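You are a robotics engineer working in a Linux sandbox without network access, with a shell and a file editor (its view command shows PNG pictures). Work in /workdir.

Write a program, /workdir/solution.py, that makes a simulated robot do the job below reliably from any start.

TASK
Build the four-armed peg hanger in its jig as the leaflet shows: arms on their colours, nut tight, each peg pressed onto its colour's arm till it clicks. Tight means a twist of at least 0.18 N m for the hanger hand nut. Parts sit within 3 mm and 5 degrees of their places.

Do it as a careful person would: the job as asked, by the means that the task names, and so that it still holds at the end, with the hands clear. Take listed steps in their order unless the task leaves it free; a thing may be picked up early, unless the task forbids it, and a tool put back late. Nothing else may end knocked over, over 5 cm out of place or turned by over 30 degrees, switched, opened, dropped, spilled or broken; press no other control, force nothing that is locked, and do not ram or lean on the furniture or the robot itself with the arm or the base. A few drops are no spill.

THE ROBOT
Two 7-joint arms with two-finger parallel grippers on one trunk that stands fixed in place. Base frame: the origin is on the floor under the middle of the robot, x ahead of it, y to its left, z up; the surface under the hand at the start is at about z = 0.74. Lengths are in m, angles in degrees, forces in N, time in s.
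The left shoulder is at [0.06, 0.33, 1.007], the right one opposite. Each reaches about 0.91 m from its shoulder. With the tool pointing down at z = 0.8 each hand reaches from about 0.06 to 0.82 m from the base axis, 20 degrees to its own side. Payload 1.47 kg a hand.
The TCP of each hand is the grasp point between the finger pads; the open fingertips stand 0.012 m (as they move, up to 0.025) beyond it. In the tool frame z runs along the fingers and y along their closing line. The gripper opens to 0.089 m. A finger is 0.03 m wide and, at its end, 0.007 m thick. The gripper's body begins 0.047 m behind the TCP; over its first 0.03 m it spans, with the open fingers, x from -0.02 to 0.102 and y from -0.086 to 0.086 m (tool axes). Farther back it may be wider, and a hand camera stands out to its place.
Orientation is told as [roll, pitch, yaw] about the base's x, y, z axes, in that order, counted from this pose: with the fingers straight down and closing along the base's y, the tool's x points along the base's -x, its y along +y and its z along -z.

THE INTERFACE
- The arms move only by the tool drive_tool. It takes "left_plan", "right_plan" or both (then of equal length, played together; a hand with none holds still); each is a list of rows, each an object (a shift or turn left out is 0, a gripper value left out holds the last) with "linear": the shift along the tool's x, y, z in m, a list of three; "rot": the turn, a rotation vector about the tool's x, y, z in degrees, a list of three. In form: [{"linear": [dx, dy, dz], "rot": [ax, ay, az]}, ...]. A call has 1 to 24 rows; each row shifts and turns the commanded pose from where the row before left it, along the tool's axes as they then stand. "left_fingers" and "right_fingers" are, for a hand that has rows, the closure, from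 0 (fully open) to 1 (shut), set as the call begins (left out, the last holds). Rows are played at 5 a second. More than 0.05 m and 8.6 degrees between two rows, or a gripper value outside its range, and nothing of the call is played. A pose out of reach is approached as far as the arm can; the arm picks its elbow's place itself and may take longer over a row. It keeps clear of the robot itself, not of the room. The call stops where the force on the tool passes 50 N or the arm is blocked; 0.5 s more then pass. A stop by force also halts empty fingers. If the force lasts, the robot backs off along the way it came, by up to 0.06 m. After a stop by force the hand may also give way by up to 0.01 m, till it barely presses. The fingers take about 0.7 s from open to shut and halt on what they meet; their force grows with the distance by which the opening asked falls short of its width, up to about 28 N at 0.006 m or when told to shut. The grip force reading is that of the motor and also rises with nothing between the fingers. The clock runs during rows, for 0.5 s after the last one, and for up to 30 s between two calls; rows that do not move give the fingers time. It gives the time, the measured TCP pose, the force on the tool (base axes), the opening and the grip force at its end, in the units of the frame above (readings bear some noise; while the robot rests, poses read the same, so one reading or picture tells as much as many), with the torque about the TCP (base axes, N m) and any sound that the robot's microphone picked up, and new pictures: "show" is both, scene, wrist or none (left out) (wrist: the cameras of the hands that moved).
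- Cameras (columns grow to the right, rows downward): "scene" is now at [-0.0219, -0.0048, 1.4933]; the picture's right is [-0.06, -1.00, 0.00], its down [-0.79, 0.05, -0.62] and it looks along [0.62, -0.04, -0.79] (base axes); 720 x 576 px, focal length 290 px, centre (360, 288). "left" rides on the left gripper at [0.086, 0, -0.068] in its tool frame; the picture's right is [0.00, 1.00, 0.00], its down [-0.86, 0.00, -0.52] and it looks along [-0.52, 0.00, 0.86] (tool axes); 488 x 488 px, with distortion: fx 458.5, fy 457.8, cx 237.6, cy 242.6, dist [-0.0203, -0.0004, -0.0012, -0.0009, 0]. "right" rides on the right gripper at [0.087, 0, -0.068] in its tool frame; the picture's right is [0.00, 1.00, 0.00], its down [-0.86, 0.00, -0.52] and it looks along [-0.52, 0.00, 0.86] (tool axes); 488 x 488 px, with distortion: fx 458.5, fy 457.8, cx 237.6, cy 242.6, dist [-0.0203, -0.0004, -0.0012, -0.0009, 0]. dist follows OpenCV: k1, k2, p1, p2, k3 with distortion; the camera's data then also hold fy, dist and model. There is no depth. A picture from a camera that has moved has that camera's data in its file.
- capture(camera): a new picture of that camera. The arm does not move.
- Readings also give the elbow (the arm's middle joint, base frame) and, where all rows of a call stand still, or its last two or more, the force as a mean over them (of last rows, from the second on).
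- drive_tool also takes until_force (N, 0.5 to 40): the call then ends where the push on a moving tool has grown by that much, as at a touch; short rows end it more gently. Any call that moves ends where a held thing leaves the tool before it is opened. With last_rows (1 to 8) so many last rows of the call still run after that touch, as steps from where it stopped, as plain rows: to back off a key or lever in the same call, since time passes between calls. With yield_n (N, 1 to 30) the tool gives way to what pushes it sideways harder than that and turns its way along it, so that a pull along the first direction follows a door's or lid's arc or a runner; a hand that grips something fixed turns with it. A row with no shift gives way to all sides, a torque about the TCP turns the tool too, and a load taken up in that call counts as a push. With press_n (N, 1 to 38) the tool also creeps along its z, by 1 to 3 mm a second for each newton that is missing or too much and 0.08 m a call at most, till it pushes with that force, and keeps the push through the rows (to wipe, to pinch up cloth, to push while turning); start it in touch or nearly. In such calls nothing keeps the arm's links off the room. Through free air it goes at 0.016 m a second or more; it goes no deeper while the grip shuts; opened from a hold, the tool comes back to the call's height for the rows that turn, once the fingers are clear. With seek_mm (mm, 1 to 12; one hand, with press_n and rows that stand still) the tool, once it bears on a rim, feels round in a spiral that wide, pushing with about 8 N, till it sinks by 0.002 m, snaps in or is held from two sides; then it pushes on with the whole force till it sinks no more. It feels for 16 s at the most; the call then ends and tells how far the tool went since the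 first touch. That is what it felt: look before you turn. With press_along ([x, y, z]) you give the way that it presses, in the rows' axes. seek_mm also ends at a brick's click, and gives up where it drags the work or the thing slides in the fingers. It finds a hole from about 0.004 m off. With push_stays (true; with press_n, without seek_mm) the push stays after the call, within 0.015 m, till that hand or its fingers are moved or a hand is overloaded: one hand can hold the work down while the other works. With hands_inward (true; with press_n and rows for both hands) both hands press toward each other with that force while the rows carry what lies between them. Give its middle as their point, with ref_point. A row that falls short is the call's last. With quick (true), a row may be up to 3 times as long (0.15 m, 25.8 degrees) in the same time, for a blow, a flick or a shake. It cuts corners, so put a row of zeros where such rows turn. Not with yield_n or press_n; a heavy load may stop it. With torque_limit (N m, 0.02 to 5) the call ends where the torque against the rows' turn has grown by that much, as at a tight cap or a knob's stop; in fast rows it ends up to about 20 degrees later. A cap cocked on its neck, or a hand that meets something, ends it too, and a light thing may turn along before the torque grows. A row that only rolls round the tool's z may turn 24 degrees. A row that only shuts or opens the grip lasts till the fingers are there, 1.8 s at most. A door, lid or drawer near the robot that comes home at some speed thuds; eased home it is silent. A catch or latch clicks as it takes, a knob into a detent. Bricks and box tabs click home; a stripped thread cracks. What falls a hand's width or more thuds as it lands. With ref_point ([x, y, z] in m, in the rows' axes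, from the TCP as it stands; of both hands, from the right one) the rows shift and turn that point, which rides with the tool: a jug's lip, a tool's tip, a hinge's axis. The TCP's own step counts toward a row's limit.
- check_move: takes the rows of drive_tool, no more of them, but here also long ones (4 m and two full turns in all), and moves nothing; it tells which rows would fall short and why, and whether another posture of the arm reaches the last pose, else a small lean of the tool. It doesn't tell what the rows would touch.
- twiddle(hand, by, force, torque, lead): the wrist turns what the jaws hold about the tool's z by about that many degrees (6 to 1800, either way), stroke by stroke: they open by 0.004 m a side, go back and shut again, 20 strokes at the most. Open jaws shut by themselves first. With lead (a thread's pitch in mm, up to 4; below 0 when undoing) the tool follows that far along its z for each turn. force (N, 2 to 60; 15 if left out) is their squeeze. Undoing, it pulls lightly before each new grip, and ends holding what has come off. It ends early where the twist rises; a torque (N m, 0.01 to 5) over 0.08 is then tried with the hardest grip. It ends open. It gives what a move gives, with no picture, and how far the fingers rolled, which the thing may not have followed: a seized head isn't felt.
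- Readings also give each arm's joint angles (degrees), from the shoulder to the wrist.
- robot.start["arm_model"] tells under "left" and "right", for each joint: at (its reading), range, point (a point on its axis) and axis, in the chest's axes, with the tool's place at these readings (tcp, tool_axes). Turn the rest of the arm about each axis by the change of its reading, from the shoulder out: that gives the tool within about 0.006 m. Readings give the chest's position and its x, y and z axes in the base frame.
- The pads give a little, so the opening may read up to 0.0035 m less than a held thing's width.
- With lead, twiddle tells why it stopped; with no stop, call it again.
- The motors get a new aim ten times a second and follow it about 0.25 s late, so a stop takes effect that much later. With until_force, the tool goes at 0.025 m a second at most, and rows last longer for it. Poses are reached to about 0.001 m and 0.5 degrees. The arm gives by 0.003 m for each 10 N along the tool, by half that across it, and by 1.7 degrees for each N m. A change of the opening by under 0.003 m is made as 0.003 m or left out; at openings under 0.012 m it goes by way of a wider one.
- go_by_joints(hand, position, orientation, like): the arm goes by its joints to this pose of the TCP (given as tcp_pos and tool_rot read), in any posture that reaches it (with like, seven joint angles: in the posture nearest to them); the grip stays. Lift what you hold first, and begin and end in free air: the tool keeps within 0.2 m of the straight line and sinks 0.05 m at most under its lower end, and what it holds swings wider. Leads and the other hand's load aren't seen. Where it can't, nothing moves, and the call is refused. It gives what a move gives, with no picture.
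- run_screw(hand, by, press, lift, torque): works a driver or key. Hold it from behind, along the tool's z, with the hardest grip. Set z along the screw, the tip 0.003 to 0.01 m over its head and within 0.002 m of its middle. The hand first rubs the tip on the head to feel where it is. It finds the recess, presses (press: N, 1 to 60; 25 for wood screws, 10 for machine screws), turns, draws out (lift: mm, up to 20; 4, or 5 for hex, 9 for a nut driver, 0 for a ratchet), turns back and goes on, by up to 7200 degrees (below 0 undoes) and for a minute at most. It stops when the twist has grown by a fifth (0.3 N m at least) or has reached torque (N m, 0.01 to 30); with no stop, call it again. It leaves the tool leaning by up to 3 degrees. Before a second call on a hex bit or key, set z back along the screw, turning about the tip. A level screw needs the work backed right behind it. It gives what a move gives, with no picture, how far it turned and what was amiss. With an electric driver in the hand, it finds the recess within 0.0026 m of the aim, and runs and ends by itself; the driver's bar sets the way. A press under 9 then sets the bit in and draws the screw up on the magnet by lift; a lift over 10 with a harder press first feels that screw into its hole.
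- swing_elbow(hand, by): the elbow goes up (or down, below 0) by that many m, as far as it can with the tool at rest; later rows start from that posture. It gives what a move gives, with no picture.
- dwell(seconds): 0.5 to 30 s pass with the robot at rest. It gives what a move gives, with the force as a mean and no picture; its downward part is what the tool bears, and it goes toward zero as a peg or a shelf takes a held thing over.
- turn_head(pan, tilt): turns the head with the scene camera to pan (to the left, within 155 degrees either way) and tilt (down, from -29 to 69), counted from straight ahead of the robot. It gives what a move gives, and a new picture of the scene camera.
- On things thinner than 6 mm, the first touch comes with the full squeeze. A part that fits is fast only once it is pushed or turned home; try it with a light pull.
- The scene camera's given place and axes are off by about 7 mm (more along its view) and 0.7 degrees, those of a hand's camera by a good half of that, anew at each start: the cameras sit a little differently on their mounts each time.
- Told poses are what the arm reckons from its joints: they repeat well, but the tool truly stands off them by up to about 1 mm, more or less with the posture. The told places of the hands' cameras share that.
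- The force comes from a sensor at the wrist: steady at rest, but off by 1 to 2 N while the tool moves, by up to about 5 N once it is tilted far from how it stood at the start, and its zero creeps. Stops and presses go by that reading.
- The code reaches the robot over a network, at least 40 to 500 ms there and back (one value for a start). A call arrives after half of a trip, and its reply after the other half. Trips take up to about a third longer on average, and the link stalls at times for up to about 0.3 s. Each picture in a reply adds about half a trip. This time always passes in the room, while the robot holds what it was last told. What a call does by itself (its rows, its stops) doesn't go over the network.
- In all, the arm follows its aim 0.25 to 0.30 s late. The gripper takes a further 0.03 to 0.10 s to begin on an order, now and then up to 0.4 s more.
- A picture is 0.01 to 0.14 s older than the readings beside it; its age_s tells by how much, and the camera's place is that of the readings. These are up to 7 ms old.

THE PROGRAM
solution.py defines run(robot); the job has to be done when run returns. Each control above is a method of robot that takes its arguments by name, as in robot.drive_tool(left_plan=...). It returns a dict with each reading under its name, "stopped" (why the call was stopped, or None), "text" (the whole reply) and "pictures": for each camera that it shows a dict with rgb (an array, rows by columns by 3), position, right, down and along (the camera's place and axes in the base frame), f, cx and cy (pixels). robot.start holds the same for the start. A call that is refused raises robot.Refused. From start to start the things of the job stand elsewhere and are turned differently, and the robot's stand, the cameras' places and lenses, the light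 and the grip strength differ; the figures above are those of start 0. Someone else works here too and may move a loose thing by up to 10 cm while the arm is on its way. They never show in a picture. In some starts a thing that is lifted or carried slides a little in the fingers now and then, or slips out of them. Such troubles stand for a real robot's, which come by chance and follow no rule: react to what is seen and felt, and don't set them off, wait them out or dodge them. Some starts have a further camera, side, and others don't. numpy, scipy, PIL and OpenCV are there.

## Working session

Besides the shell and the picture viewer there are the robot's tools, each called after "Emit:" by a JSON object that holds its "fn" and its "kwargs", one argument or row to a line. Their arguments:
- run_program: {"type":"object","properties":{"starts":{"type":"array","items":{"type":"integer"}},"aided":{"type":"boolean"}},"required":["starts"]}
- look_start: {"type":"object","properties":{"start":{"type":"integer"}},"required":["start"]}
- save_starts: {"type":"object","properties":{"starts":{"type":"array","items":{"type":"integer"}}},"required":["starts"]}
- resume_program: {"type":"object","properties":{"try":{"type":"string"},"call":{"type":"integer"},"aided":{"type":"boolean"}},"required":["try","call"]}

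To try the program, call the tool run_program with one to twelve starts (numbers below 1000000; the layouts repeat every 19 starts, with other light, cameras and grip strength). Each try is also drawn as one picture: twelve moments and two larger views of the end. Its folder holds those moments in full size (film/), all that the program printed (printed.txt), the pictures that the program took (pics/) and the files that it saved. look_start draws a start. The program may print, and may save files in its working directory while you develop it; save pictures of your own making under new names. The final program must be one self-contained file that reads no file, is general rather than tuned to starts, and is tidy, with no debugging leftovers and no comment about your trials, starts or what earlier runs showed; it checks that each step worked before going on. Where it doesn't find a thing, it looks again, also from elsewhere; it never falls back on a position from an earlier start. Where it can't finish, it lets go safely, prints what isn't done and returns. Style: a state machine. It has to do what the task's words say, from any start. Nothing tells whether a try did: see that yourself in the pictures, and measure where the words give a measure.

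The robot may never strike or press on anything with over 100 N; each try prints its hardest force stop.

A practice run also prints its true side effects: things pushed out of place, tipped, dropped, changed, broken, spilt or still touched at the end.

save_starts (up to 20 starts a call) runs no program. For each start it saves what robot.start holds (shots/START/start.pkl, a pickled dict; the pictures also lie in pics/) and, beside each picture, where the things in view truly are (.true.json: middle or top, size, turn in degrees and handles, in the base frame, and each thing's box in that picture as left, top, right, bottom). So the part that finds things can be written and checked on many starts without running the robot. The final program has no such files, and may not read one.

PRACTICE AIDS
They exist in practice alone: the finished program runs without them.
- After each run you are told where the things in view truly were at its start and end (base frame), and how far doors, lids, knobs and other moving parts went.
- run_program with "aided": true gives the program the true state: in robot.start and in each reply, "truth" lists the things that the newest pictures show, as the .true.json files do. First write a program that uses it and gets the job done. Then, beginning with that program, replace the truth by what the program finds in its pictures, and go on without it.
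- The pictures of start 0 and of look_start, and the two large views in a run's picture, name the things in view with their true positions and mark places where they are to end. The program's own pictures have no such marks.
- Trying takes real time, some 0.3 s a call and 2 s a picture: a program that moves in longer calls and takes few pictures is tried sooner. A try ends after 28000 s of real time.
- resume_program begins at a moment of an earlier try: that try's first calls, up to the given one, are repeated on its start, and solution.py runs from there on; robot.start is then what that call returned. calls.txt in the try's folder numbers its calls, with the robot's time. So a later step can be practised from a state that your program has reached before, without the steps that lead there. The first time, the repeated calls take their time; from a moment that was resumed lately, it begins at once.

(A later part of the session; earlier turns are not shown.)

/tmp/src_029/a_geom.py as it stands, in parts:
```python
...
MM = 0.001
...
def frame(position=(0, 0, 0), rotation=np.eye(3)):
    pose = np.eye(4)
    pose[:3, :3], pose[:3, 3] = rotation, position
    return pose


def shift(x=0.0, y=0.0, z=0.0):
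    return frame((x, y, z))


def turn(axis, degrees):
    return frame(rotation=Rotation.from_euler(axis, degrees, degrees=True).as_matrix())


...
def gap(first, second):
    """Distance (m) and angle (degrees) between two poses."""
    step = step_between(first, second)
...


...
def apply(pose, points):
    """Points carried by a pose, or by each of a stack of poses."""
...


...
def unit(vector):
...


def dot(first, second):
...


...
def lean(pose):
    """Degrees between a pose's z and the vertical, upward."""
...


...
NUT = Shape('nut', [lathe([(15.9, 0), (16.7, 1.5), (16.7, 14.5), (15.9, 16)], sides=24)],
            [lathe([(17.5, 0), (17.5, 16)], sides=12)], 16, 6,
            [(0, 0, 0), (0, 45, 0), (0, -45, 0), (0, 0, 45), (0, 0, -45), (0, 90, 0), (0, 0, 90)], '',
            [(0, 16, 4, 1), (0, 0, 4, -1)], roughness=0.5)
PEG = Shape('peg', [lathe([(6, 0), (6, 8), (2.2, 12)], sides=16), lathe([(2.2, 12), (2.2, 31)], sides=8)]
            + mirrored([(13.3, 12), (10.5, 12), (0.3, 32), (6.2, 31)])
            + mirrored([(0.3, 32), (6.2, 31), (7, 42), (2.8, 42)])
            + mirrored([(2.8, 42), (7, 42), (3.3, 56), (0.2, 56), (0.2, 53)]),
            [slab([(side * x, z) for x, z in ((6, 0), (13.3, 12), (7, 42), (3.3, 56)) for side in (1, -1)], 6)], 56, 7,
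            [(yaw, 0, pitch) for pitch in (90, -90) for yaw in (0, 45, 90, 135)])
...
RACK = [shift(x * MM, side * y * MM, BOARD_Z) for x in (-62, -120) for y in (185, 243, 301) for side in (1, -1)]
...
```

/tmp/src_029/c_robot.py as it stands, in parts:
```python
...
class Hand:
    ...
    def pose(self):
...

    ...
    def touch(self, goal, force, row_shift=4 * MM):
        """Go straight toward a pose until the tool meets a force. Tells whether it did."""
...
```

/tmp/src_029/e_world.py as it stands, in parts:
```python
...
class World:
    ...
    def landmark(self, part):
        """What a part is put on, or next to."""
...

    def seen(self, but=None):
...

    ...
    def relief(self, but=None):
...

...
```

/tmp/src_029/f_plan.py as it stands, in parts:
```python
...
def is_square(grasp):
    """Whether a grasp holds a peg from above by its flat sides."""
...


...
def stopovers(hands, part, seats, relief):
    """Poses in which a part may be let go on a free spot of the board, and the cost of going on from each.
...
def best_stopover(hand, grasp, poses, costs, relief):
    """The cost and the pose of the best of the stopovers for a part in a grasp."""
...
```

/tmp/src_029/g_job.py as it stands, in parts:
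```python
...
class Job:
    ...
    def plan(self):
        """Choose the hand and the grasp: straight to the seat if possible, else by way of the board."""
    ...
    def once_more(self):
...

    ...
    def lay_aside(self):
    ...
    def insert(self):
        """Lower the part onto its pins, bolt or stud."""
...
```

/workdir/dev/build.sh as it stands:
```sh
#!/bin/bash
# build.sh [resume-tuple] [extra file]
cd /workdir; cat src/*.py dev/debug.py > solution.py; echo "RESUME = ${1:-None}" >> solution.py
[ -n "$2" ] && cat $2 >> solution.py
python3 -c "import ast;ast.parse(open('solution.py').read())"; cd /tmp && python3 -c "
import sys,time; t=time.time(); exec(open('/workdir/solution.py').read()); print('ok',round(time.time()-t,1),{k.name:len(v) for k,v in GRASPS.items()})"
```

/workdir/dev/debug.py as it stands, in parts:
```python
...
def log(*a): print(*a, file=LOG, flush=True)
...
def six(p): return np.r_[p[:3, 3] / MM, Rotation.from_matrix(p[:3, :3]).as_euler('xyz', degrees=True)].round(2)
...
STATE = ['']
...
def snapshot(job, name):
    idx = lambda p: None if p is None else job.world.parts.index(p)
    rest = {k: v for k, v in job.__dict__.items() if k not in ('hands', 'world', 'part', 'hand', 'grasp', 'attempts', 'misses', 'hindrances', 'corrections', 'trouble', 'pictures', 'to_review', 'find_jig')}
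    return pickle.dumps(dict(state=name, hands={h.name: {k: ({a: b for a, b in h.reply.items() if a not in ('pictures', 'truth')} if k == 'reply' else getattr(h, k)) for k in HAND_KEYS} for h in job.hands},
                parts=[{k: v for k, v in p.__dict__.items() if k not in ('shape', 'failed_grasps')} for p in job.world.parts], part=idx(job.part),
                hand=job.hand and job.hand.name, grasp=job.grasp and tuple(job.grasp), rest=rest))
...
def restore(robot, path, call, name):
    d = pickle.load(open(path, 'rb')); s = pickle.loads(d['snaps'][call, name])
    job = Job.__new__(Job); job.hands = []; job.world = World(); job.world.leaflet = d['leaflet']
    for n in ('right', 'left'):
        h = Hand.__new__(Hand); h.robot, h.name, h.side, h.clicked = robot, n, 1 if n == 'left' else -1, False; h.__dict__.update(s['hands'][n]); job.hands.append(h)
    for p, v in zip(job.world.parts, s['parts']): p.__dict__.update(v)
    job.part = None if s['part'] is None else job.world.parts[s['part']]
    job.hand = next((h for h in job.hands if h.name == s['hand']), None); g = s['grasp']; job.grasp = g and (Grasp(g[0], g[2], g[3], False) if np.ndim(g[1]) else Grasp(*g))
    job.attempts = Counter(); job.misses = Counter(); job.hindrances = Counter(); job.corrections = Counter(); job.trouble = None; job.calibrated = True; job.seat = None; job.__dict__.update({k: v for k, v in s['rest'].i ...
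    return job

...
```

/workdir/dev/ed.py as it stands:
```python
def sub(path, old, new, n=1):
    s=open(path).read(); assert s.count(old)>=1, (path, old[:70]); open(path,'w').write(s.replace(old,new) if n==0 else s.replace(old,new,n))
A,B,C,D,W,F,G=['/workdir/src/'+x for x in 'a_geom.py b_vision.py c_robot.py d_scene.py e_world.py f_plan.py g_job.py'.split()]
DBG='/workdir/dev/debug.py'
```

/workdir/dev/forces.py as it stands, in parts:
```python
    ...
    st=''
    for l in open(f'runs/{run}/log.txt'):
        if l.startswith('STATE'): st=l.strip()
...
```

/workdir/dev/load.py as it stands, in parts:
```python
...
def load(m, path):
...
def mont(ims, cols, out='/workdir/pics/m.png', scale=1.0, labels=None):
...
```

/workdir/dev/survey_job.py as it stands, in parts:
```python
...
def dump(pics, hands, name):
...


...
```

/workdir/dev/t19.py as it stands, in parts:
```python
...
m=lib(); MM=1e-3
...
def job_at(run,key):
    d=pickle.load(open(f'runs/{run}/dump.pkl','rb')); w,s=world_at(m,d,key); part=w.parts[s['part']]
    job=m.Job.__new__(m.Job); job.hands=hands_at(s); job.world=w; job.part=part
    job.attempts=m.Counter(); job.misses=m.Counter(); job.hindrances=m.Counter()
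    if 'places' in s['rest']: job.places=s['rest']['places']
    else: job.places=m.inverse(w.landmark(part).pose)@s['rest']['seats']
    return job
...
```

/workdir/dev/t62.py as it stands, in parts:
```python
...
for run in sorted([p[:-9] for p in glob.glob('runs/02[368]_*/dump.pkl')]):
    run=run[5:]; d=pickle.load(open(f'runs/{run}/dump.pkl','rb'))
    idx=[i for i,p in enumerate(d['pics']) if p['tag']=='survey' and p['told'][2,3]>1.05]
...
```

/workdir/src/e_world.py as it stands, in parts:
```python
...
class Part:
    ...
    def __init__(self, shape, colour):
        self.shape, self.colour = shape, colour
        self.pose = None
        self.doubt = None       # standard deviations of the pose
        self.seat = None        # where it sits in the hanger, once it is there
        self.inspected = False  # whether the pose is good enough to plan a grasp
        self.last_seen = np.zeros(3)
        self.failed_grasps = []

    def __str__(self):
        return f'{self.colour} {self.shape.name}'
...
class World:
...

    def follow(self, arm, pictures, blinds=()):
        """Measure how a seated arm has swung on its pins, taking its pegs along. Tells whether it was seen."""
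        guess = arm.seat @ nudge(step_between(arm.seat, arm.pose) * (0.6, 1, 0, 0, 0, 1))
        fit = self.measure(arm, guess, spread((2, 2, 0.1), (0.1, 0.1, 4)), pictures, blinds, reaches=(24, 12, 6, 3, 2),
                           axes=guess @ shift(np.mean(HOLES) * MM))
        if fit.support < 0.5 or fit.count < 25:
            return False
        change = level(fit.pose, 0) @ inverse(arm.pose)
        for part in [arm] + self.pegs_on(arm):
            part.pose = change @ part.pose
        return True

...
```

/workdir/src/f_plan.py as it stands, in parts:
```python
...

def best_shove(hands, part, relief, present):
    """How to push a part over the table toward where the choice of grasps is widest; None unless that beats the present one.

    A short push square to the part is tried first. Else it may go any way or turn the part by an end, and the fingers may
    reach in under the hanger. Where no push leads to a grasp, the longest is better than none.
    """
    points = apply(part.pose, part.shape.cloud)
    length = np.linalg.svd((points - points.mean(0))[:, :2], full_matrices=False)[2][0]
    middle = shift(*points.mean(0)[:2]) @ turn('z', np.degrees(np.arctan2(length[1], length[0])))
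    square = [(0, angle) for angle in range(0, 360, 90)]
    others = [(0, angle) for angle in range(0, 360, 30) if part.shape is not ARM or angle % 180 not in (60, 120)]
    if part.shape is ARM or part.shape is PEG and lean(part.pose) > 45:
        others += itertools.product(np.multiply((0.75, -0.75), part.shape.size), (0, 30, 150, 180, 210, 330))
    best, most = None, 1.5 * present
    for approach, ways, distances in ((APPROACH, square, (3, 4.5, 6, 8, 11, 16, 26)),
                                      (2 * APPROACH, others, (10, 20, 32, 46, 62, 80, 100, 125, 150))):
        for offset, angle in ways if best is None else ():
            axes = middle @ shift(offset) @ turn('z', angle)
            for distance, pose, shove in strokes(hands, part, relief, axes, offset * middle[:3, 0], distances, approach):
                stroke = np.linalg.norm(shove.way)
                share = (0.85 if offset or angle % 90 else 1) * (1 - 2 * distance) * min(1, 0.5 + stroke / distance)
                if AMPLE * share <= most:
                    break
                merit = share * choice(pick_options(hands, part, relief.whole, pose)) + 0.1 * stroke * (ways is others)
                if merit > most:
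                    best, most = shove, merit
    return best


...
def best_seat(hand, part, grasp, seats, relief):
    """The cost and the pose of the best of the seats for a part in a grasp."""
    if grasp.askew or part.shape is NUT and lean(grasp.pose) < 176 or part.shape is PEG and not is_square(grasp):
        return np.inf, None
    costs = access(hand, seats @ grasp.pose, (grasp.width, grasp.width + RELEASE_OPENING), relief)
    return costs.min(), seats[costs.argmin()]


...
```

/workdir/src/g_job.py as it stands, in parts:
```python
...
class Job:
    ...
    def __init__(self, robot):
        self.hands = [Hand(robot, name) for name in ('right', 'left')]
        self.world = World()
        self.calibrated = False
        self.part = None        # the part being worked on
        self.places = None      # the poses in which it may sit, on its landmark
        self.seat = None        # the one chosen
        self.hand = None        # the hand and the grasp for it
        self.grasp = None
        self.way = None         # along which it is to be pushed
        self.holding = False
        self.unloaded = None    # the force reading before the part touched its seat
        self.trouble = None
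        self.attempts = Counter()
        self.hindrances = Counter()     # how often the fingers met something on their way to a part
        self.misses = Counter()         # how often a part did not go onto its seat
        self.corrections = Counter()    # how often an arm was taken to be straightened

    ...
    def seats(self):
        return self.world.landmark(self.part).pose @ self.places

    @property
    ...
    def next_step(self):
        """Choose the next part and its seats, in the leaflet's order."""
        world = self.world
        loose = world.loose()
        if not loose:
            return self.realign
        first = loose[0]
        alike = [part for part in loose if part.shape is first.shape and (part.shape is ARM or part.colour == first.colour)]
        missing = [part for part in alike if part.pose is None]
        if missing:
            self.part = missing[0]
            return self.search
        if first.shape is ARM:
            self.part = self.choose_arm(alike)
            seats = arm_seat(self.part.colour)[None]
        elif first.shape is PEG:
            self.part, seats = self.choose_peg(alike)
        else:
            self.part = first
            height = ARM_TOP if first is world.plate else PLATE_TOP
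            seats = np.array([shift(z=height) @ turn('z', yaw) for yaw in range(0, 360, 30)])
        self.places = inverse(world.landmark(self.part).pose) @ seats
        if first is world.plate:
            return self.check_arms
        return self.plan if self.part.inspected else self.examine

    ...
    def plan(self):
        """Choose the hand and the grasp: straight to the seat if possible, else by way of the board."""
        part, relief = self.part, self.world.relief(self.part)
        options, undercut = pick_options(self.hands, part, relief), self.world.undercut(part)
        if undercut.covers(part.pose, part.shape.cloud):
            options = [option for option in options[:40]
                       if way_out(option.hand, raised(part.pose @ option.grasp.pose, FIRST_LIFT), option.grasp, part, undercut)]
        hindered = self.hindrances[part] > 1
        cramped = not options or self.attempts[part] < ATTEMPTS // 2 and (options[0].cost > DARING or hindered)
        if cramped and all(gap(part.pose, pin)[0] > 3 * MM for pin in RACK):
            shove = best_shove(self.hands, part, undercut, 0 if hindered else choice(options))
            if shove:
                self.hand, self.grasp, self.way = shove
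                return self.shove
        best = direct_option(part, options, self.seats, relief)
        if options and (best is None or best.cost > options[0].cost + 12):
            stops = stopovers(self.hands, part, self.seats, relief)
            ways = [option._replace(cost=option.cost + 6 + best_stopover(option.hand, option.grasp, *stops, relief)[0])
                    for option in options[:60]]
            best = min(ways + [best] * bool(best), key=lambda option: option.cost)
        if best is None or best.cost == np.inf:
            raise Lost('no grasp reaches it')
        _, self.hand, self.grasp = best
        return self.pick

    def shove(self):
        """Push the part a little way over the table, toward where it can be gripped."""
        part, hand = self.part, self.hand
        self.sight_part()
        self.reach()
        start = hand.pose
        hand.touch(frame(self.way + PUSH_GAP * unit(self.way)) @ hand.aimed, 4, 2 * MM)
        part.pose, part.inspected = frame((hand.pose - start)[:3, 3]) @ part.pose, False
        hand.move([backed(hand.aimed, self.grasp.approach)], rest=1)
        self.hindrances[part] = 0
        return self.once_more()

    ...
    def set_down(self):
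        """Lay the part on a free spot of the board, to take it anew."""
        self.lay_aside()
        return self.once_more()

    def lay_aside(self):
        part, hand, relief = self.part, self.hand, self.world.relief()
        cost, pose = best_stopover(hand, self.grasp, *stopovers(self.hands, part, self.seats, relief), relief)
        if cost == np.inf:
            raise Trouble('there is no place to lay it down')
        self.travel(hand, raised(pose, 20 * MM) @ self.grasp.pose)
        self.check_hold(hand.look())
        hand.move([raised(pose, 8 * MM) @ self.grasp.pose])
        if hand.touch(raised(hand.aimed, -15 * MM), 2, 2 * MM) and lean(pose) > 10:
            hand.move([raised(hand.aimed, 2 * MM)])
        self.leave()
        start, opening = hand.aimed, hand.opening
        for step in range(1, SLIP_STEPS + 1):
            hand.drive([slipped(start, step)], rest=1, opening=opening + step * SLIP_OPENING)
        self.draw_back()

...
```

Emit:
{"fn": "run_program", "kwargs": {
  "starts": [148,149,150,152,153,154,156,159]
}}

```text
start 148: the program ran to its end; ended at 1893 s after 1022 calls; force stops 0; side effects: none; picture: runs/030_start148/film.png
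truly, at the start (base frame, m): pink hanger arm middle [0.601, -0.312, 0.762], turned -23.0 degrees; yellow hanger arm middle [0.67, 0.214, 0.761], turned -167.0 degrees; blue hanger arm middle [0.571, 0.155, 0.762], turned 0.0 degrees; green hanger arm middle [0.637, -0.118, 0.762], turned -134.0 degrees; hanger clamp plate middle [0.481, 0.31, 0.758], turned -71.0 degrees; hanger hand nut middle [0.468, -0.451, 0.762], turned -8.0 degrees; pink hanger peg middle [0.449, -0.323, 0.782], turned 0.0 degrees; pink hanger peg middle [0.449, 0.105, 0.782], turned 0.0 degrees; pink hanger peg middle [0.391, -0.381, 0.782], turned 0.0 degrees; yellow hanger peg middle [0.391, 0.163, 0.782], turned 0.0 degrees; yellow hanger peg middle [0.391, -0.265, 0.782], turned 0.0 degrees; yellow hanger peg middle [0.449, 0.221, 0.782], turned 0.0 degrees; blue hanger peg middle [0.449, 0.163, 0.782], turned 0.0 degrees; blue hanger peg middle [0.391, 0.221, 0.782], turned 0.0 degrees; blue hanger peg middle [0.449, -0.265, 0.782], turned 0.0 degrees; green hanger peg middle [0.391, -0.323, 0.782], turned 0.0 degrees
truly, at the end (base frame, m): pink hanger arm middle [0.574, -0.142, 0.847], turned -45.0 degrees; yellow hanger arm middle [0.574, -0.017, 0.847], turned 45.0 degrees; blue hanger arm middle [0.45, -0.017, 0.847], turned 135.0 degrees; green hanger arm middle [0.449, -0.142, 0.847], turned -135.0 degrees; hanger clamp plate middle [0.511, -0.079, 0.856], turned 159.0 degrees; hanger hand nut middle [0.511, -0.079, 0.871], turned 68.0 degrees; pink hanger peg middle [0.621, -0.188, 0.877], turned -45.0 degrees; pink hanger peg middle [0.592, -0.16, 0.877], turned -44.0 degrees; pink hanger peg middle [0.564, -0.132, 0.877], turned -45.0 degrees; yellow hanger peg middle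 [0.564, -0.027, 0.877], turned 45.0 degrees; yellow hanger peg middle [0.592, 0.001, 0.877], turned 46.0 degrees; yellow hanger peg middle [0.62, 0.03, 0.877], turned 45.0 degrees; blue hanger peg middle [0.432, 0.001, 0.877], turned -46.0 degrees; blue hanger peg middle [0.404, 0.03, 0.877], turned -45.0 degrees; blue hanger peg middle [0.46, -0.027, 0.877], turned -44.0 degrees; green hanger peg middle [0.431, -0.16, 0.877], turned 45.0 degrees
forced drop green arm
green arm: forced
white clamp plate: it left the fingers
forced drop orange nut
orange nut: forced
forced drop pink peg
pink peg: forced
yellow peg: it is not where it was
yellow peg: no grasp reaches it
forced drop blue peg
blue peg: forced
The hanger is built.

start 149: the program ran to its end; ended at 1445 s after 845 calls; force stops 0; side effects: none; picture: runs/030_start149/film.png
truly, at the start (base frame, m): pink hanger arm middle [0.655, -0.314, 0.762], turned 2.0 degrees; yellow hanger arm middle [0.621, 0.1, 0.762], turned 0.0 degrees; blue hanger arm middle [0.621, 0.155, 0.762], turned 0.0 degrees; green hanger arm middle [0.397, -0.068, 0.759], turned -62.0 degrees; hanger clamp plate middle [0.473, 0.295, 0.761], turned 9.0 degrees; hanger hand nut middle [0.555, -0.391, 0.762], turned 28.0 degrees; pink hanger peg middle [0.499, -0.323, 0.782], turned 0.0 degrees; pink hanger peg middle [0.499, 0.105, 0.782], turned 0.0 degrees; pink hanger peg middle [0.441, -0.381, 0.782], turned 0.0 degrees; yellow hanger peg middle [0.441, 0.163, 0.782], turned 0.0 degrees; yellow hanger peg middle [0.441, -0.265, 0.782], turned 0.0 degrees; yellow hanger peg middle [0.499, 0.221, 0.782], turned 0.0 degrees; blue hanger peg middle [0.499, 0.163, 0.782], turned 0.0 degrees; blue hanger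 peg middle [0.441, 0.221, 0.782], turned 0.0 degrees; blue hanger peg middle [0.499, -0.265, 0.782], turned 0.0 degrees; green hanger peg middle [0.441, -0.323, 0.782], turned 0.0 degrees
truly, at the end (base frame, m): pink hanger arm middle [0.625, -0.141, 0.847], turned -45.0 degrees; yellow hanger arm middle [0.624, -0.016, 0.847], turned 46.0 degrees; blue hanger arm middle [0.499, -0.017, 0.847], turned 135.0 degrees; green hanger arm middle [0.499, -0.141, 0.847], turned -135.0 degrees; hanger clamp plate middle [0.561, -0.079, 0.856], turned -33.0 degrees; hanger hand nut middle [0.561, -0.079, 0.871], turned 86.0 degrees; pink hanger peg middle [0.614, -0.131, 0.877], turned 136.0 degrees; pink hanger peg middle [0.671, -0.187, 0.877], turned -45.0 degrees; pink hanger peg middle [0.643, -0.159, 0.877], turned -45.0 degrees; yellow hanger peg middle [0.642, 0.002, 0.877], turned -134.0 degrees; yellow hanger peg middle [0.67, 0.031, 0.877], turned 46.0 degrees; yellow hanger peg middle [0.614, -0.026, 0.877], turned 47.0 degrees; blue hanger peg middle [0.481, 0.001, 0.877], turned -45.0 degrees; blue hanger peg middle [0.452, 0.03, 0.877], turned -45.0 degrees; blue hanger peg middle [0.509, -0.027, 0.877], turned 136.0 degrees; green hanger peg middle [0.481, -0.159, 0.877], turned 45.0 degrees
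forced drop blue arm
blue arm: forced
forced drop white clamp plate
white clamp plate: forced
forced drop pink peg
pink peg: forced
forced drop yellow peg
yellow peg: forced
The hanger is built.

start 150: the program ran to its end; ended at 1801 s after 1070 calls; force stops 0; side effects: none; picture: runs/030_start150/film.png
truly, at the start (base frame, m): pink hanger arm middle [0.72, -0.335, 0.762], turned 161.0 degrees; yellow hanger arm middle [0.671, 0.1, 0.762], turned 0.0 degrees; blue hanger arm middle [0.718, 0.153, 0.762], turned 179.0 degrees; green hanger arm middle [0.492, -0.108, 0.762], turned 129.0 degrees; hanger clamp plate middle [0.711, 0.266, 0.761], turned -88.0 degrees; hanger hand nut middle [0.712, -0.412, 0.762], turned -59.0 degrees; pink hanger peg middle [0.549, -0.323, 0.782], turned 0.0 degrees; pink hanger peg middle [0.549, 0.105, 0.782], turned 0.0 degrees; pink hanger peg middle [0.491, -0.381, 0.782], turned 0.0 degrees; yellow hanger peg middle [0.491, 0.163, 0.782], turned 0.0 degrees; yellow hanger peg middle [0.491, -0.265, 0.782], turned 0.0 degrees; yellow hanger peg middle [0.549, 0.221, 0.782], turned 0.0 degrees; blue hanger peg middle [0.549, 0.163, 0.782], turned 0.0 degrees; blue hanger peg middle [0.491, 0.221, 0.782], turned 0.0 degrees; blue hanger peg middle [0.549, -0.265, 0.782], turned 0.0 degrees; green hanger peg middle [0.491, -0.323, 0.782], turned 0.0 degrees
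truly, at the end (base frame, m): pink hanger arm middle [0.674, -0.143, 0.847], turned -45.0 degrees; yellow hanger arm middle [0.673, -0.018, 0.847], turned 45.0 degrees; blue hanger arm middle [0.549, -0.018, 0.847], turned 135.0 degrees; green hanger arm middle [0.549, -0.143, 0.847], turned -135.0 degrees; hanger clamp plate middle [0.611, -0.081, 0.856], turned 82.0 degrees; hanger hand nut middle [0.611, -0.08, 0.871], turned -65.0 degrees; pink hanger peg middle [0.721, -0.189, 0.877], turned -44.0 degrees; pink hanger peg middle [0.692, -0.161, 0.877], turned -45.0 degrees; pink hanger peg middle [0.664, -0.133, 0.877], turned -45.0 degrees; yellow hanger peg middle [0.691, 0.0, 0.877], turned -134.0 degrees; yellow hanger peg middle [0.719, 0.029, 0.877], turned 46.0 degrees; yellow hanger peg middle [0.663, -0.028, 0.877], turned -134.0 degrees; blue hanger peg middle [0.531, 0.0, 0.877], turned -45.0 degrees; blue hanger peg middle [0.503, 0.028, 0.877], turned 135.0 degrees; blue hanger peg middle [0.559, -0.028, 0.877], turned -44.0 degrees; green hanger peg middle [0.531, -0.161, 0.877], turned 45.0 degrees
forced drop yellow arm
yellow arm: forced
forced drop white clamp plate
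white clamp plate: forced
forced drop pink peg
pink peg: forced
yellow peg: it does not click
forced drop blue peg
blue peg: forced
The hanger is built.

start 152: the program ran to its end; ended at 2321 s after 1333 calls; force stops 0; side effects: none; picture: runs/030_start152/film.png
truly, at the start (base frame, m): pink hanger arm middle [0.621, -0.315, 0.762], turned 0.0 degrees; yellow hanger arm middle [0.621, 0.1, 0.762], turned 0.0 degrees; blue hanger arm middle [0.621, 0.155, 0.762], turned 0.0 degrees; green hanger arm middle [0.621, -0.26, 0.762], turned 0.0 degrees; hanger clamp plate middle [0.692, 0.255, 0.761], turned -116.0 degrees; hanger hand nut middle [0.521, -0.452, 0.762], turned 7.0 degrees; pink hanger peg middle [0.499, -0.323, 0.782], turned 0.0 degrees; pink hanger peg middle [0.499, 0.105, 0.782], turned 0.0 degrees; pink hanger peg middle [0.441, -0.381, 0.782], turned 0.0 degrees; yellow hanger peg middle [0.441, 0.163, 0.782], turned 0.0 degrees; yellow hanger peg middle [0.441, -0.265, 0.782], turned 0.0 degrees; yellow hanger peg middle [0.499, 0.221, 0.782], turned 0.0 degrees; blue hanger peg middle [0.499, 0.163, 0.782], turned 0.0 degrees; blue hanger peg middle [0.441, 0.221, 0.782], turned 0.0 degrees; blue hanger peg middle [0.499, -0.265, 0.782], turned 0.0 degrees; green hanger peg middle [0.441, -0.323, 0.782], turned 0.0 degrees
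truly, at the end (base frame, m): pink hanger arm middle [0.624, -0.142, 0.847], turned -45.0 degrees; yellow hanger arm middle [0.624, -0.017, 0.847], turned 45.0 degrees; blue hanger arm middle [0.499, -0.017, 0.847], turned 135.0 degrees; green hanger arm middle [0.5, -0.142, 0.847], turned -135.0 degrees; hanger clamp plate middle [0.562, -0.08, 0.856], turned 157.0 degrees; hanger hand nut middle [0.561, -0.079, 0.871], turned 91.0 degrees; pink hanger peg middle [0.481, -0.278, 0.766], turned 173.0 degrees; pink hanger peg middle [0.642, -0.16, 0.877], turned -46.0 degrees; pink hanger peg middle [0.614, -0.132, 0.877], turned -46.0 degrees; yellow hanger peg middle [0.642, 0.001, 0.877], turned -134.0 degrees; yellow hanger peg middle [0.67, 0.03, 0.877], turned 46.0 degrees; yellow hanger peg middle [0.613, -0.027, 0.877], turned -134.0 degrees; blue hanger peg middle [0.481, 0.001, 0.877], turned -45.0 degrees; blue hanger peg middle [0.453, 0.029, 0.877], turned -45.0 degrees; blue hanger peg middle [0.509, -0.027, 0.877], turned -45.0 degrees; green hanger peg middle [0.482, -0.16, 0.877], turned 45.0 degrees
forced drop blue arm
blue arm: forced
forced drop orange nut
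orange nut: forced
pink peg: it left the fingers
pink peg: it does not click
forced drop pink peg
pink peg: forced
pink peg: no grasp reaches it
pink peg: no grasp reaches it
pink peg: no grasp reaches it
pink peg: no grasp reaches it
pink peg: no grasp reaches it
pink peg: no grasp reaches it
pink peg: no grasp reaches it
pink peg: no grasp reaches it
pink peg: no grasp reaches it
pink peg: no grasp reaches it
pink peg: no grasp reaches it
pink peg: no grasp reaches it
pink peg: no grasp reaches it
pink peg: no grasp reaches it
pink peg: no grasp reaches it
pink peg: no grasp reaches it
pink peg: no grasp reaches it
pink peg: no grasp reaches it
pink peg: no grasp reaches it
skipped pink peg
forced drop yellow peg
yellow peg: forced
green peg: it does not click
The hanger is built.

start 153: the program ran to its end; ended at 1667 s after 868 calls; force stops 0; side effects: none; picture: runs/030_start153/film.png
truly, at the start (base frame, m): pink hanger arm middle [0.6, -0.339, 0.762], turned 159.0 degrees; yellow hanger arm middle [0.571, 0.1, 0.762], turned 0.0 degrees; blue hanger arm middle [0.632, 0.169, 0.762], turned 177.0 degrees; green hanger arm middle [0.393, -0.069, 0.762], turned 117.0 degrees; hanger clamp plate middle [0.667, 0.272, 0.759], turned -74.0 degrees; hanger hand nut middle [0.559, -0.444, 0.762], turned 108.0 degrees; pink hanger peg middle [0.449, -0.323, 0.782], turned 0.0 degrees; pink hanger peg middle [0.449, 0.105, 0.782], turned 0.0 degrees; pink hanger peg middle [0.391, -0.381, 0.782], turned 0.0 degrees; yellow hanger peg middle [0.391, 0.163, 0.782], turned 0.0 degrees; yellow hanger peg middle [0.391, -0.265, 0.782], turned 0.0 degrees; yellow hanger peg middle [0.449, 0.221, 0.782], turned 0.0 degrees; blue hanger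 peg middle [0.449, 0.163, 0.782], turned 0.0 degrees; blue hanger peg middle [0.391, 0.221, 0.782], turned 0.0 degrees; blue hanger peg middle [0.449, -0.265, 0.782], turned 0.0 degrees; green hanger peg middle [0.391, -0.323, 0.782], turned 0.0 degrees
truly, at the end (base frame, m): pink hanger arm middle [0.575, -0.141, 0.847], turned -44.0 degrees; yellow hanger arm middle [0.574, -0.017, 0.847], turned 45.0 degrees; blue hanger arm middle [0.449, -0.017, 0.847], turned 135.0 degrees; green hanger arm middle [0.45, -0.142, 0.847], turned -135.0 degrees; hanger clamp plate middle [0.511, -0.078, 0.856], turned -148.0 degrees; hanger hand nut middle [0.511, -0.079, 0.871], turned -15.0 degrees; pink hanger peg middle [0.564, -0.131, 0.877], turned -45.0 degrees; pink hanger peg middle [0.621, -0.187, 0.877], turned -44.0 degrees; pink hanger peg middle [0.593, -0.159, 0.877], turned -45.0 degrees; yellow hanger peg middle [0.563, -0.027, 0.877], turned 46.0 degrees; yellow hanger peg middle [0.591, 0.001, 0.877], turned 45.0 degrees; yellow hanger peg middle [0.62, 0.03, 0.877], turned -134.0 degrees; blue hanger peg middle [0.431, 0.001, 0.877], turned -45.0 degrees; blue hanger peg middle [0.403, 0.029, 0.877], turned -45.0 degrees; blue hanger peg middle [0.459, -0.028, 0.877], turned -44.0 degrees; green hanger peg middle [0.432, -0.16, 0.877], turned 45.0 degrees
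forced drop blue arm
blue arm: forced
forced drop orange nut
orange nut: forced
forced drop yellow peg
yellow peg: forced
yellow peg: it does not click
forced drop blue peg
blue peg: forced
blue peg: it does not click
blue peg: it does not click
The hanger is built.

start 154: the program ran to its end; ended at 2235 s after 1165 calls; force stops 0; side effects: none; picture: runs/030_start154/film.png
truly, at the start (base frame, m): pink hanger arm middle [0.521, -0.265, 0.762], turned 0.0 degrees; yellow hanger arm middle [0.521, 0.15, 0.762], turned 0.0 degrees; blue hanger arm middle [0.521, 0.205, 0.762], turned 0.0 degrees; green hanger arm middle [0.482, -0.138, 0.762], turned -160.0 degrees; hanger clamp plate middle [0.46, 0.357, 0.759], turned 21.0 degrees; hanger hand nut middle [0.445, -0.407, 0.762], turned 72.0 degrees; pink hanger peg middle [0.399, -0.273, 0.782], turned 0.0 degrees; pink hanger peg middle [0.399, 0.155, 0.782], turned 0.0 degrees; pink hanger peg middle [0.341, -0.331, 0.782], turned 0.0 degrees; yellow hanger peg middle [0.341, 0.213, 0.782], turned 0.0 degrees; yellow hanger peg middle [0.341, -0.215, 0.782], turned 0.0 degrees; yellow hanger peg middle [0.399, 0.271, 0.782], turned 0.0 degrees; blue hanger peg middle [0.399, 0.213, 0.782], turned 0.0 degrees; blue hanger peg middle [0.341, 0.271, 0.782], turned 0.0 degrees; blue hanger peg middle [0.399, -0.215, 0.782], turned 0.0 degrees; green hanger peg middle [0.341, -0.273, 0.782], turned 0.0 degrees
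truly, at the end (base frame, m): pink hanger arm middle [0.523, -0.092, 0.847], turned -45.0 degrees; yellow hanger arm middle [0.523, 0.033, 0.847], turned 45.0 degrees; blue hanger arm middle [0.399, 0.033, 0.847], turned 135.0 degrees; green hanger arm middle [0.399, -0.091, 0.847], turned -134.0 degrees; hanger clamp plate middle [0.461, -0.029, 0.856], turned 166.0 degrees; hanger hand nut middle [0.461, -0.029, 0.871], turned 10.0 degrees; pink hanger peg middle [0.53, -0.105, 0.76], turned -89.0 degrees; pink hanger peg middle [0.513, -0.082, 0.877], turned -46.0 degrees; pink hanger peg middle [0.541, -0.111, 0.877], turned -45.0 degrees; yellow hanger peg middle [0.57, 0.079, 0.877], turned -136.0 degrees; yellow hanger peg middle [0.541, 0.051, 0.877], turned 45.0 degrees; yellow hanger peg middle [0.513, 0.023, 0.877], turned 46.0 degrees; blue hanger peg middle [0.38, 0.051, 0.877], turned -45.0 degrees; blue hanger peg middle [0.352, 0.079, 0.877], turned -45.0 degrees; blue hanger peg middle [0.409, 0.023, 0.877], turned -44.0 degrees; green hanger peg middle [0.381, -0.109, 0.877], turned 45.0 degrees
forced drop green arm
green arm: forced
forced drop white clamp plate
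white clamp plate: forced
forced drop pink peg
pink peg: forced
skipped pink peg
forced drop yellow peg
yellow peg: forced
green peg: it left the fingers
The hanger is built.

start 156: the program ran to its end; ended at 2075 s after 1235 calls; force stops 0; side effects: none; picture: runs/030_start156/film.png
truly, at the start (base frame, m): pink hanger arm middle [0.671, -0.215, 0.762], turned 0.0 degrees; yellow hanger arm middle [0.671, 0.2, 0.762], turned 0.0 degrees; blue hanger arm middle [0.731, 0.299, 0.762], turned -127.0 degrees; green hanger arm middle [0.636, -0.07, 0.762], turned -170.0 degrees; hanger clamp plate middle [0.511, 0.405, 0.76], turned 171.0 degrees; hanger hand nut middle [0.63, -0.325, 0.762], turned 146.0 degrees; pink hanger peg middle [0.549, -0.223, 0.782], turned 0.0 degrees; pink hanger peg middle [0.549, 0.205, 0.782], turned 0.0 degrees; pink hanger peg middle [0.491, -0.281, 0.782], turned 0.0 degrees; yellow hanger peg middle [0.491, 0.263, 0.782], turned 0.0 degrees; yellow hanger peg middle [0.491, -0.165, 0.782], turned 0.0 degrees; yellow hanger peg middle [0.549, 0.321, 0.782], turned 0.0 degrees; blue hanger peg middle [0.549, 0.263, 0.782], turned 0.0 degrees; blue hanger peg middle [0.491, 0.321, 0.782], turned 0.0 degrees; blue hanger peg middle [0.549, -0.165, 0.782], turned 0.0 degrees; green hanger peg middle [0.491, -0.223, 0.782], turned 0.0 degrees
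truly, at the end (base frame, m): pink hanger arm middle [0.674, -0.042, 0.847], turned -45.0 degrees; yellow hanger arm middle [0.675, 0.083, 0.847], turned 45.0 degrees; blue hanger arm middle [0.55, 0.083, 0.847], turned 134.0 degrees; green hanger arm middle [0.549, -0.041, 0.847], turned -135.0 degrees; hanger clamp plate middle [0.612, 0.021, 0.856], turned -176.0 degrees; hanger hand nut middle [0.612, 0.021, 0.871], turned 144.0 degrees; pink hanger peg middle [0.664, -0.032, 0.877], turned 135.0 degrees; pink hanger peg middle [0.72, -0.089, 0.877], turned -45.0 degrees; pink hanger peg middle [0.692, -0.06, 0.877], turned 135.0 degrees; yellow hanger peg middle [0.693, 0.101, 0.877], turned 46.0 degrees; yellow hanger peg middle [0.665, 0.073, 0.877], turned 45.0 degrees; yellow hanger peg middle [0.721, 0.13, 0.877], turned 45.0 degrees; blue hanger peg middle [0.532, 0.102, 0.877], turned -45.0 degrees; blue hanger peg middle [0.504, 0.13, 0.877], turned -45.0 degrees; blue hanger peg middle [0.56, 0.073, 0.877], turned 135.0 degrees; green hanger peg middle [0.531, -0.059, 0.877], turned 45.0 degrees
forced drop green arm
green arm: forced
forced drop white clamp plate
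white clamp plate: forced
yellow peg: it is not where it was
forced drop yellow peg
yellow peg: forced
yellow peg: it is not where it was
yellow peg: it is not where it was
blue peg: it is not where it was
blue peg: it is not where it was
forced drop blue peg
blue peg: forced
green peg: it does not click
The hanger is built.

start 159: the program ran to its end; ended at 1729 s after 1073 calls; force stops 0; side effects: none; picture: runs/030_start159/film.png
truly, at the start (base frame, m): pink hanger arm middle [0.485, -0.304, 0.762], turned 65.0 degrees; yellow hanger arm middle [0.471, 0.15, 0.762], turned 0.0 degrees; blue hanger arm middle [0.555, 0.22, 0.762], turned -5.0 degrees; green hanger arm middle [0.591, -0.084, 0.747], turned -90.0 degrees; hanger clamp plate middle [0.446, 0.311, 0.761], turned 149.0 degrees; hanger hand nut middle [0.382, -0.403, 0.762], turned 97.0 degrees; pink hanger peg middle [0.349, -0.273, 0.782], turned 0.0 degrees; pink hanger peg middle [0.349, 0.155, 0.782], turned 0.0 degrees; pink hanger peg middle [0.291, -0.331, 0.782], turned 0.0 degrees; yellow hanger peg middle [0.291, 0.213, 0.782], turned 0.0 degrees; yellow hanger peg middle [0.291, -0.215, 0.782], turned 0.0 degrees; yellow hanger peg middle [0.349, 0.271, 0.782], turned 0.0 degrees; blue hanger peg middle [0.349, 0.213, 0.782], turned 0.0 degrees; blue hanger peg middle [0.291, 0.271, 0.782], turned 0.0 degrees; blue hanger peg middle [0.349, -0.215, 0.782], turned 0.0 degrees; green hanger peg middle [0.291, -0.273, 0.782], turned 0.0 degrees
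truly, at the end (base frame, m): pink hanger arm middle [0.474, -0.093, 0.847], turned -45.0 degrees; yellow hanger arm middle [0.474, 0.033, 0.847], turned 45.0 degrees; blue hanger arm middle [0.349, 0.033, 0.847], turned 135.0 degrees; green hanger arm middle [0.349, -0.092, 0.847], turned -135.0 degrees; hanger clamp plate middle [0.412, -0.03, 0.856], turned -86.0 degrees; hanger hand nut middle [0.411, -0.03, 0.871], turned -129.0 degrees; pink hanger peg middle [0.464, -0.082, 0.877], turned -45.0 degrees; pink hanger peg middle [0.521, -0.138, 0.877], turned -45.0 degrees; pink hanger peg middle [0.492, -0.11, 0.877], turned -45.0 degrees; yellow hanger peg middle [0.492, 0.051, 0.877], turned 46.0 degrees; yellow hanger peg middle [0.52, 0.079, 0.877], turned 45.0 degrees; yellow hanger peg middle [0.464, 0.022, 0.877], turned 46.0 degrees; blue hanger peg middle [0.331, 0.051, 0.877], turned -45.0 degrees; blue hanger peg middle [0.303, 0.079, 0.877], turned -45.0 degrees; blue hanger peg middle [0.359, 0.022, 0.877], turned 136.0 degrees; green hanger peg middle [0.331, -0.11, 0.877], turned 45.0 degrees
forced drop green arm
green arm: forced
forced drop white clamp plate
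white clamp plate: forced
forced drop pink peg
pink peg: forced
forced drop pink peg
pink peg: forced
yellow peg: it does not click
green peg: it does not click
The hanger is built.
```

```bash
cd /workdir && for X in 152 154; do grep "STATE\|TROUBLE\|recognise\|  way\|DROP\|SKIP" runs/030_start$X/log.txt | sed 's/  */ /g; s/clump .* sup/sup/' | cut -c1-120 | awk '/FORCED DROP pink peg/{f=1} /SKIP/{f=0} f&&!/next_step|recover|STATE examine|STATE shove|TROUBLE/{print}' | sed 's/ recognise pink peg//; s/STATE //' | head -14; done; cat > /tmp/v.py <<'E'
import sys; sys.path.insert(0,'dev')
from load import *
ims=[]
for run,lo in (('030_start152',0),('030_start154',0)):
    d=pickle.load(open(f'runs/{run}/dump.pkl','rb'))
    import re
    L=open(f'runs/{run}/log.txt').read(); L=L[:L.index('SKIP')]; idx=eval(re.findall(r'recognise pink peg pics (\[[^\]]*\])',L)[-1])
    for i in idx[:3]: ims.append(cv2.imdecode(d['pics'][i]['raw'],1))
mont(ims,3,scale=0.7)
E
python3 /tmp/v.py
```

```text
FORCED DROP pink peg [ 27.99 43.75 48.59 -0.12 0.25 -26.14]
search #439 pink peg
 pics [107, 108, 109] sup 0.90 n 194 pose [ 21.1 47.84 -69.52 -178.11 84.73 -34.06]
plan #452 pink peg
 way [42. 19. 0.] tool [ -15.83 75.06 -35.84 -156. 0. 144.94] tilt 24 0.09
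 pics [111, 112, 113] sup 0.96 n 230 pose [ 21.46 47.01 -70.33 -175.83 85.48 -31.71]
plan #471 pink peg
 way [42. 19. 0.] tool [ -15.53 74.22 -36.47 -156. 0. 144.99] tilt 24 0.09
 pics [115, 116, 117] sup 0.92 n 276 pose [ 21.78 47.25 -70.31 178.27 85.32 -37.57]
plan #491 pink peg
 way [42. 19. 0.] tool [ -15.23 74.42 -36.53 -156. 0. 145.05] tilt 24 0.09
 pics [119, 120, 121] sup 0.98 n 235 pose [ 21.59 47.2 -70.51 -175.48 85.61 -31.53]
plan #507 pink peg
 way [42. 19. 0.] tool [ -15.32 74.52 -36.62 -156. 0. 144.82] tilt 24 0.09
FORCED DROP pink peg [100.01 -62.72 24.8 0. -0.2 -44.54]
search #374 pink peg
 pics [96, 97, 98] sup 0.86 n 198 pose [ 99.84 -62.67 -84.8 -0.09 -0.12 -42.56]
plan #389 pink peg
pick #389 pink peg
deliver #403 pink peg
insert #405 pink peg
press_home #411 pink peg
plan #422 pink peg
 way [-8. 8. 0.] tool [126.43 -68.75 -9.83 180. 12. 16.7 ] tilt 12 0.045
 pics [103, 104, 105] sup 0.84 n 203 pose [100.03 -62.48 -84.49 0.1 -0.07 -43.69]
plan #438 pink peg
 way [-14. -14. 0.] tool [120.27 -42.57 -9.8 180. 12. 44.98] tilt 12 0.09
 pics [107, 108, 109] sup 0.81 n 196 pose [ 91.84 -69.17 -78.11 -90.57 0.92 117.52]
```

View /workdir/pics/m.png

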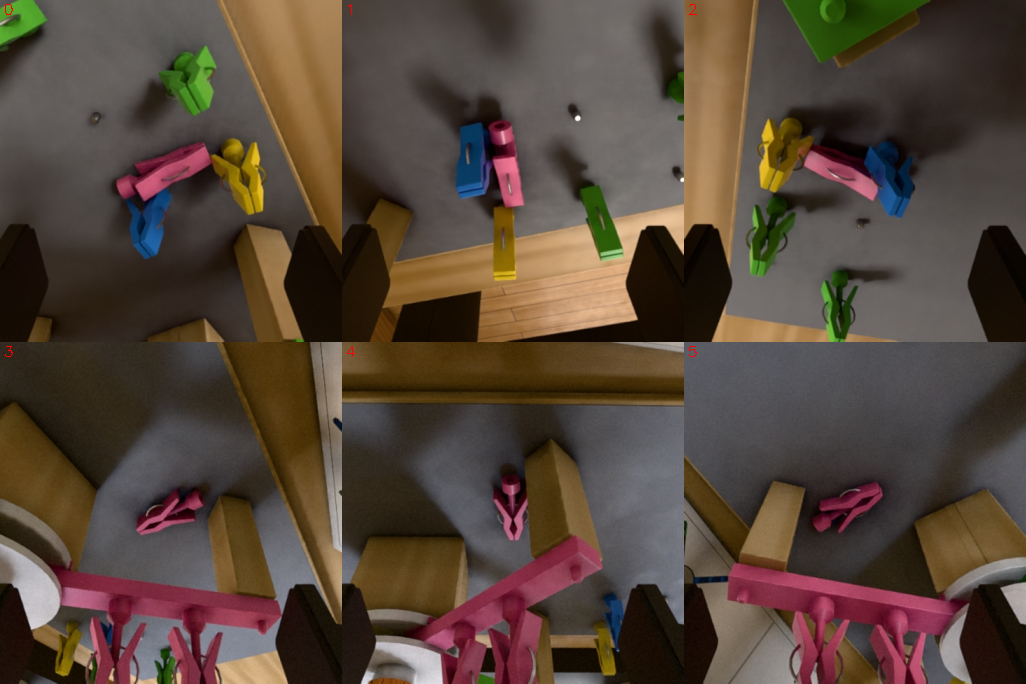

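```bash
cd /workdir && awk '/FORCED DROP pink peg/{f=1} f' runs/030_start152/log.txt | grep "l_force=4 \|  way\|recognise\|STATE insert" | sed 's/  */ /g; s/clump .* sup/sup/; s/T \[[^]]*\]//; s/recognise pink peg pics \[[^]]*\]//; s/ w 0.*stopped/ stopped/' | cut -c1-115 | head -24; echo; grep -c "STATE shove" runs/0[23]*/log.txt | awk -F: '$2>3' | tr '\n' ' '
```

```text
  sup 0.90 n 194 pose [ 21.1 47.84 -69.52 -178.11 84.73 -34.06]
 way [42. 19. 0.] tool [ -15.83 75.06 -35.84 -156. 0. 144.94] tilt 24 0.09
 #461 t842.6 l 24 l_force=4 [0.5897, 0.0142, 0.8031] F [0.1, -0.4, -0.2]  w 0.0 21.5 
  sup 0.96 n 230 pose [ 21.46 47.01 -70.33 -175.83 85.48 -31.71]
 way [42. 19. 0.] tool [ -15.53 74.22 -36.47 -156. 0. 144.99] tilt 24 0.09
 #482 t885.9 l 24 l_force=4 [0.5893, 0.0148, 0.8026] F [0.3, -0.2, -0.2]  w 0.0 20.0 
  sup 0.92 n 276 pose [ 21.78 47.25 -70.31 178.27 85.32 -37.57]
 way [42. 19. 0.] tool [ -15.23 74.42 -36.53 -156. 0. 145.05] tilt 24 0.09
 #498 t922.9 l 24 l_force=4 [0.5894, 0.0141, 0.8024] F [0.2, -0.3, -0.5]  w 0.0 22.3 
  sup 0.98 n 235 pose [ 21.59 47.2 -70.51 -175.48 85.61 -31.53]
 way [42. 19. 0.] tool [ -15.32 74.52 -36.62 -156. 0. 144.82] tilt 24 0.09
 #515 t959.5 l 24 l_force=4 [0.5651, 0.0034, 0.8023] F [0.3, -0.5, -0.5]  stopped in row 12 (left hand): TOUCH
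  sup 0.92 n 280 pose [ 20.3 46.44 -70.34 -168.22 85.48 -28.57]
 way [30. 11. 0.] tool [ -14.44 76.46 -36.4 -156. 0. 140.5 ] tilt 24 0.09
 #531 t991.2 l 17 l_force=4 [0.5792, 0.0081, 0.8024] F [0.3, 0.0, -0.5]  w 0.0 22.7 
  sup 0.94 n 261 pose [ 20.13 46.21 -70.43 -176.43 85.29 -36.82]
 way [30. 11. 0.] tool [ -14.6 76.24 -36.61 -156. 0. 140.49] tilt 24 0.09
 #548 t1027.7 l 17 l_force=4 [0.5787, 0.0077, 0.8018] F [0.3, -0.2, -0.4]  w 0.0 22.6 
  sup 0.92 n 260 pose [ 20.32 46.23 -70.2 -175.05 85.15 -35.49]
 way [30. 11. 0.] tool [ -14.38 76.29 -36.4 -156. 0. 140.43] tilt 24 0.09
 #565 t1064.3 l 17 l_force=4 [0.5792, 0.0078, 0.8015] F [0.3, -0.1, -0.7]  w 0.0 22.5 
  sup 0.92 n 259 pose [ 20.19 46.17 -70.58 -179.08 85.33 -39.66]
 way [30. 11. 0.] tool [ -14.44 76.31 -36.78 -156. 0. 140.31] tilt 24 0.09
 #583 t1101.7 l 17 l_force=4 [0.5792, 0.0076, 0.8026] F [0.0, -0.7, -0.4]  w 0.0 21.8 

runs/023_start84/log.txt:15 runs/023_start88/log.txt:8 runs/026_start107/log.txt:4 runs/028_start116/log.txt:8 runs/028_start123/log.txt:5 runs/030_start150/log.txt:5 runs/030_start152/log.txt:11 runs/030_start154/log.txt:19 
```

```bash
cd /workdir && cat > /tmp/e2.py <<'E'
import sys; sys.path.insert(0,'/workdir/dev')
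from ed import *
sub(W,'''        self.failed_grasps = []
''','''        self.failed_grasps = []
        self.shoves = []        # from where it was pushed, and along which way
''')
sub(W,'''    def follow(self, arm''','''    def pegs_around(self, part):
        """The loose pegs that stand close to a part, the nearest first."""
        outline = apply(part.pose, part.shape.cloud)[:, :2]
        distances = {peg: np.linalg.norm(outline - peg.pose[:2, 3], axis=1).min() for peg in self.seen(part)
                     if peg.shape is PEG and peg.seat is None and lean(peg.pose) < 10}
        return sorted((peg for peg in distances if distances[peg] < 60 * MM), key=distances.get)

    def follow(self, arm''')
sub(F,'''def best_shove(''','''def stayed(part, ahead):
    """Whether a part was pushed in this direction before, and has not moved."""
    return any(np.linalg.norm(part.pose[:3, 3] - place) < 0.3 * np.linalg.norm(way) and dot(unit(way), ahead) > 0.94
               for place, way in part.shoves)


def best_shove(''')
sub(F,'''            axes = middle @ shift(offset) @ turn('z', angle)
''','''            axes = middle @ shift(offset) @ turn('z', angle)
            if stayed(part, axes[:3, 1]):
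                continue
''')
sub(F,'''    if grasp.askew or part.shape is NUT and lean(grasp.pose) < 176 or part.shape is PEG and not is_square(grasp):
        return np.inf, None
''','''    unfit = grasp.askew or part.shape is NUT and lean(grasp.pose) < 176 or part.shape is PEG and not is_square(grasp)
    if unfit or not len(seats):
        return np.inf, None
''')
sub(G,'''        self.way = None         # along which it is to be pushed
''','''        self.way = None         # along which it is to be pushed
        self.crowded = None     # another part, if this one is only to be taken out of its way
''')
sub(G,'''        return self.world.landmark(self.part).pose @ self.places
''','''        return [] if self.crowded else self.world.landmark(self.part).pose @ self.places
''')
sub(G,'''        world = self.world
        loose = world.loose()
''','''        world, self.crowded = self.world, None
        loose = world.loose()
''')
sub(G,'''        if cramped and all(gap(part.pose, pin)[0] > 3 * MM for pin in RACK):
''','''        if cramped and not self.crowded and all(gap(part.pose, pin)[0] > 3 * MM for pin in RACK):
            neighbours = [peg for peg in self.world.pegs_around(part) if self.attempts[peg] < 2]
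            if neighbours and (part.shape is PEG or self.attempts[part] > 3):
                self.crowded, self.part = part, neighbours[0]
                return self.once_more()
''')
sub(G,'''        """Choose the hand and the grasp: straight to the seat if possible, else by way of the board."""''',
'''        """Choose the hand and the grasp: straight to the seat if possible, else by way of the board.

        Where there is no room for the fingers, a peg in the way is set aside first, or the part is pushed clear.
        """''')
sub(G,'''            stops = stopovers(self.hands, part, self.seats, relief)
''','''            stops = self.stops(relief)
''')
sub(G,'''    def shove(self):''','''    def stops(self, relief):
        """Where the part may be laid down, and at what cost: not beside a part that it is to make room for."""
        poses, costs = stopovers(self.hands, self.part, self.seats, relief)
        if self.crowded:
            costs += 30 * (np.linalg.norm(poses[:, :2, 3] - self.crowded.pose[:2, 3], axis=1) < 130 * MM)
        return poses, costs

    def shove(self):''')
sub(G,'''        start = hand.pose
        hand.touch(frame(self.way''','''        start = hand.pose
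        part.shoves.append((part.pose[:3, 3], self.way))
        hand.touch(frame(self.way''')
sub(G,'''        self.lay_aside()
        return self.once_more()
''','''        self.lay_aside()
        return self.next_step if self.crowded else self.once_more()
''')
sub(G,'''*stopovers(self.hands, part, self.seats, relief), relief)''','''*self.stops(relief), relief)''')
sub(DBG,"'trouble', 'pictures',","'trouble', 'crowded', 'pictures',")
sub(DBG,"job.trouble = None; job.calibrated","job.trouble = job.crowded = None; job.calibrated")
sub('/workdir/dev/t19.py',"job.attempts=m.Counter();","job.crowded=None; job.attempts=m.Counter();")
E
python3 /tmp/e2.py && grep -n "STATE plan\|STATE next_step\|no grasp" runs/030_start152/log.txt | grep -B2 -m1 "no grasp"; grep -n "STATE plan" runs/030_start152/log.txt | sed -n '8,12p'
```

```text
1028:STATE next_step #684 pink peg
1029:STATE plan #684 pink peg
1030:TROUBLE Lost no grasp reaches it
443:STATE plan #292 orange nut
485:STATE plan #320 orange nut
526:STATE plan #343 pink peg
566:STATE plan #369 pink peg
653:STATE plan #423 pink peg
```

```bash
cd /workdir && cat > /tmp/t.py <<'E'
import sys; sys.path.insert(0,'dev')
from t19 import *
job=job_at('030_start152',(684,'plan')); job.holding=False
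s=job.plan(); print(s.__name__, job.part, six(job.part.pose), job.crowded)
s=job.plan(); print(s.__name__, job.hand.name, six(job.grasp.pose)); p=job.part; p.pose=None; r=job.world.relief()
c,pose=m.best_stopover(job.hand,job.grasp,*job.stops(r),r); print(c,six(pose)); p.pose=pose
job.part,job.crowded=job.crowded,None
s=job.plan(); print(s.__name__, job.part, job.crowded)
E
python3 /tmp/t.py; dev/build.sh '("/workdir/runs/030_start152/dump.pkl", 684, "plan")'
```

```text
examine blue peg [ -62. -185.  -86.    0.    0.    0.] pink peg
pick right [  0.    -0.    55.92 180.     0.    -0.  ]
12.0 [  60. -330.  -84.    0.    0.  -90.]
pick pink peg None
ok 1.7 {'arm': 6060, 'clamp plate': 96, 'nut': 816, 'peg': 166}
```

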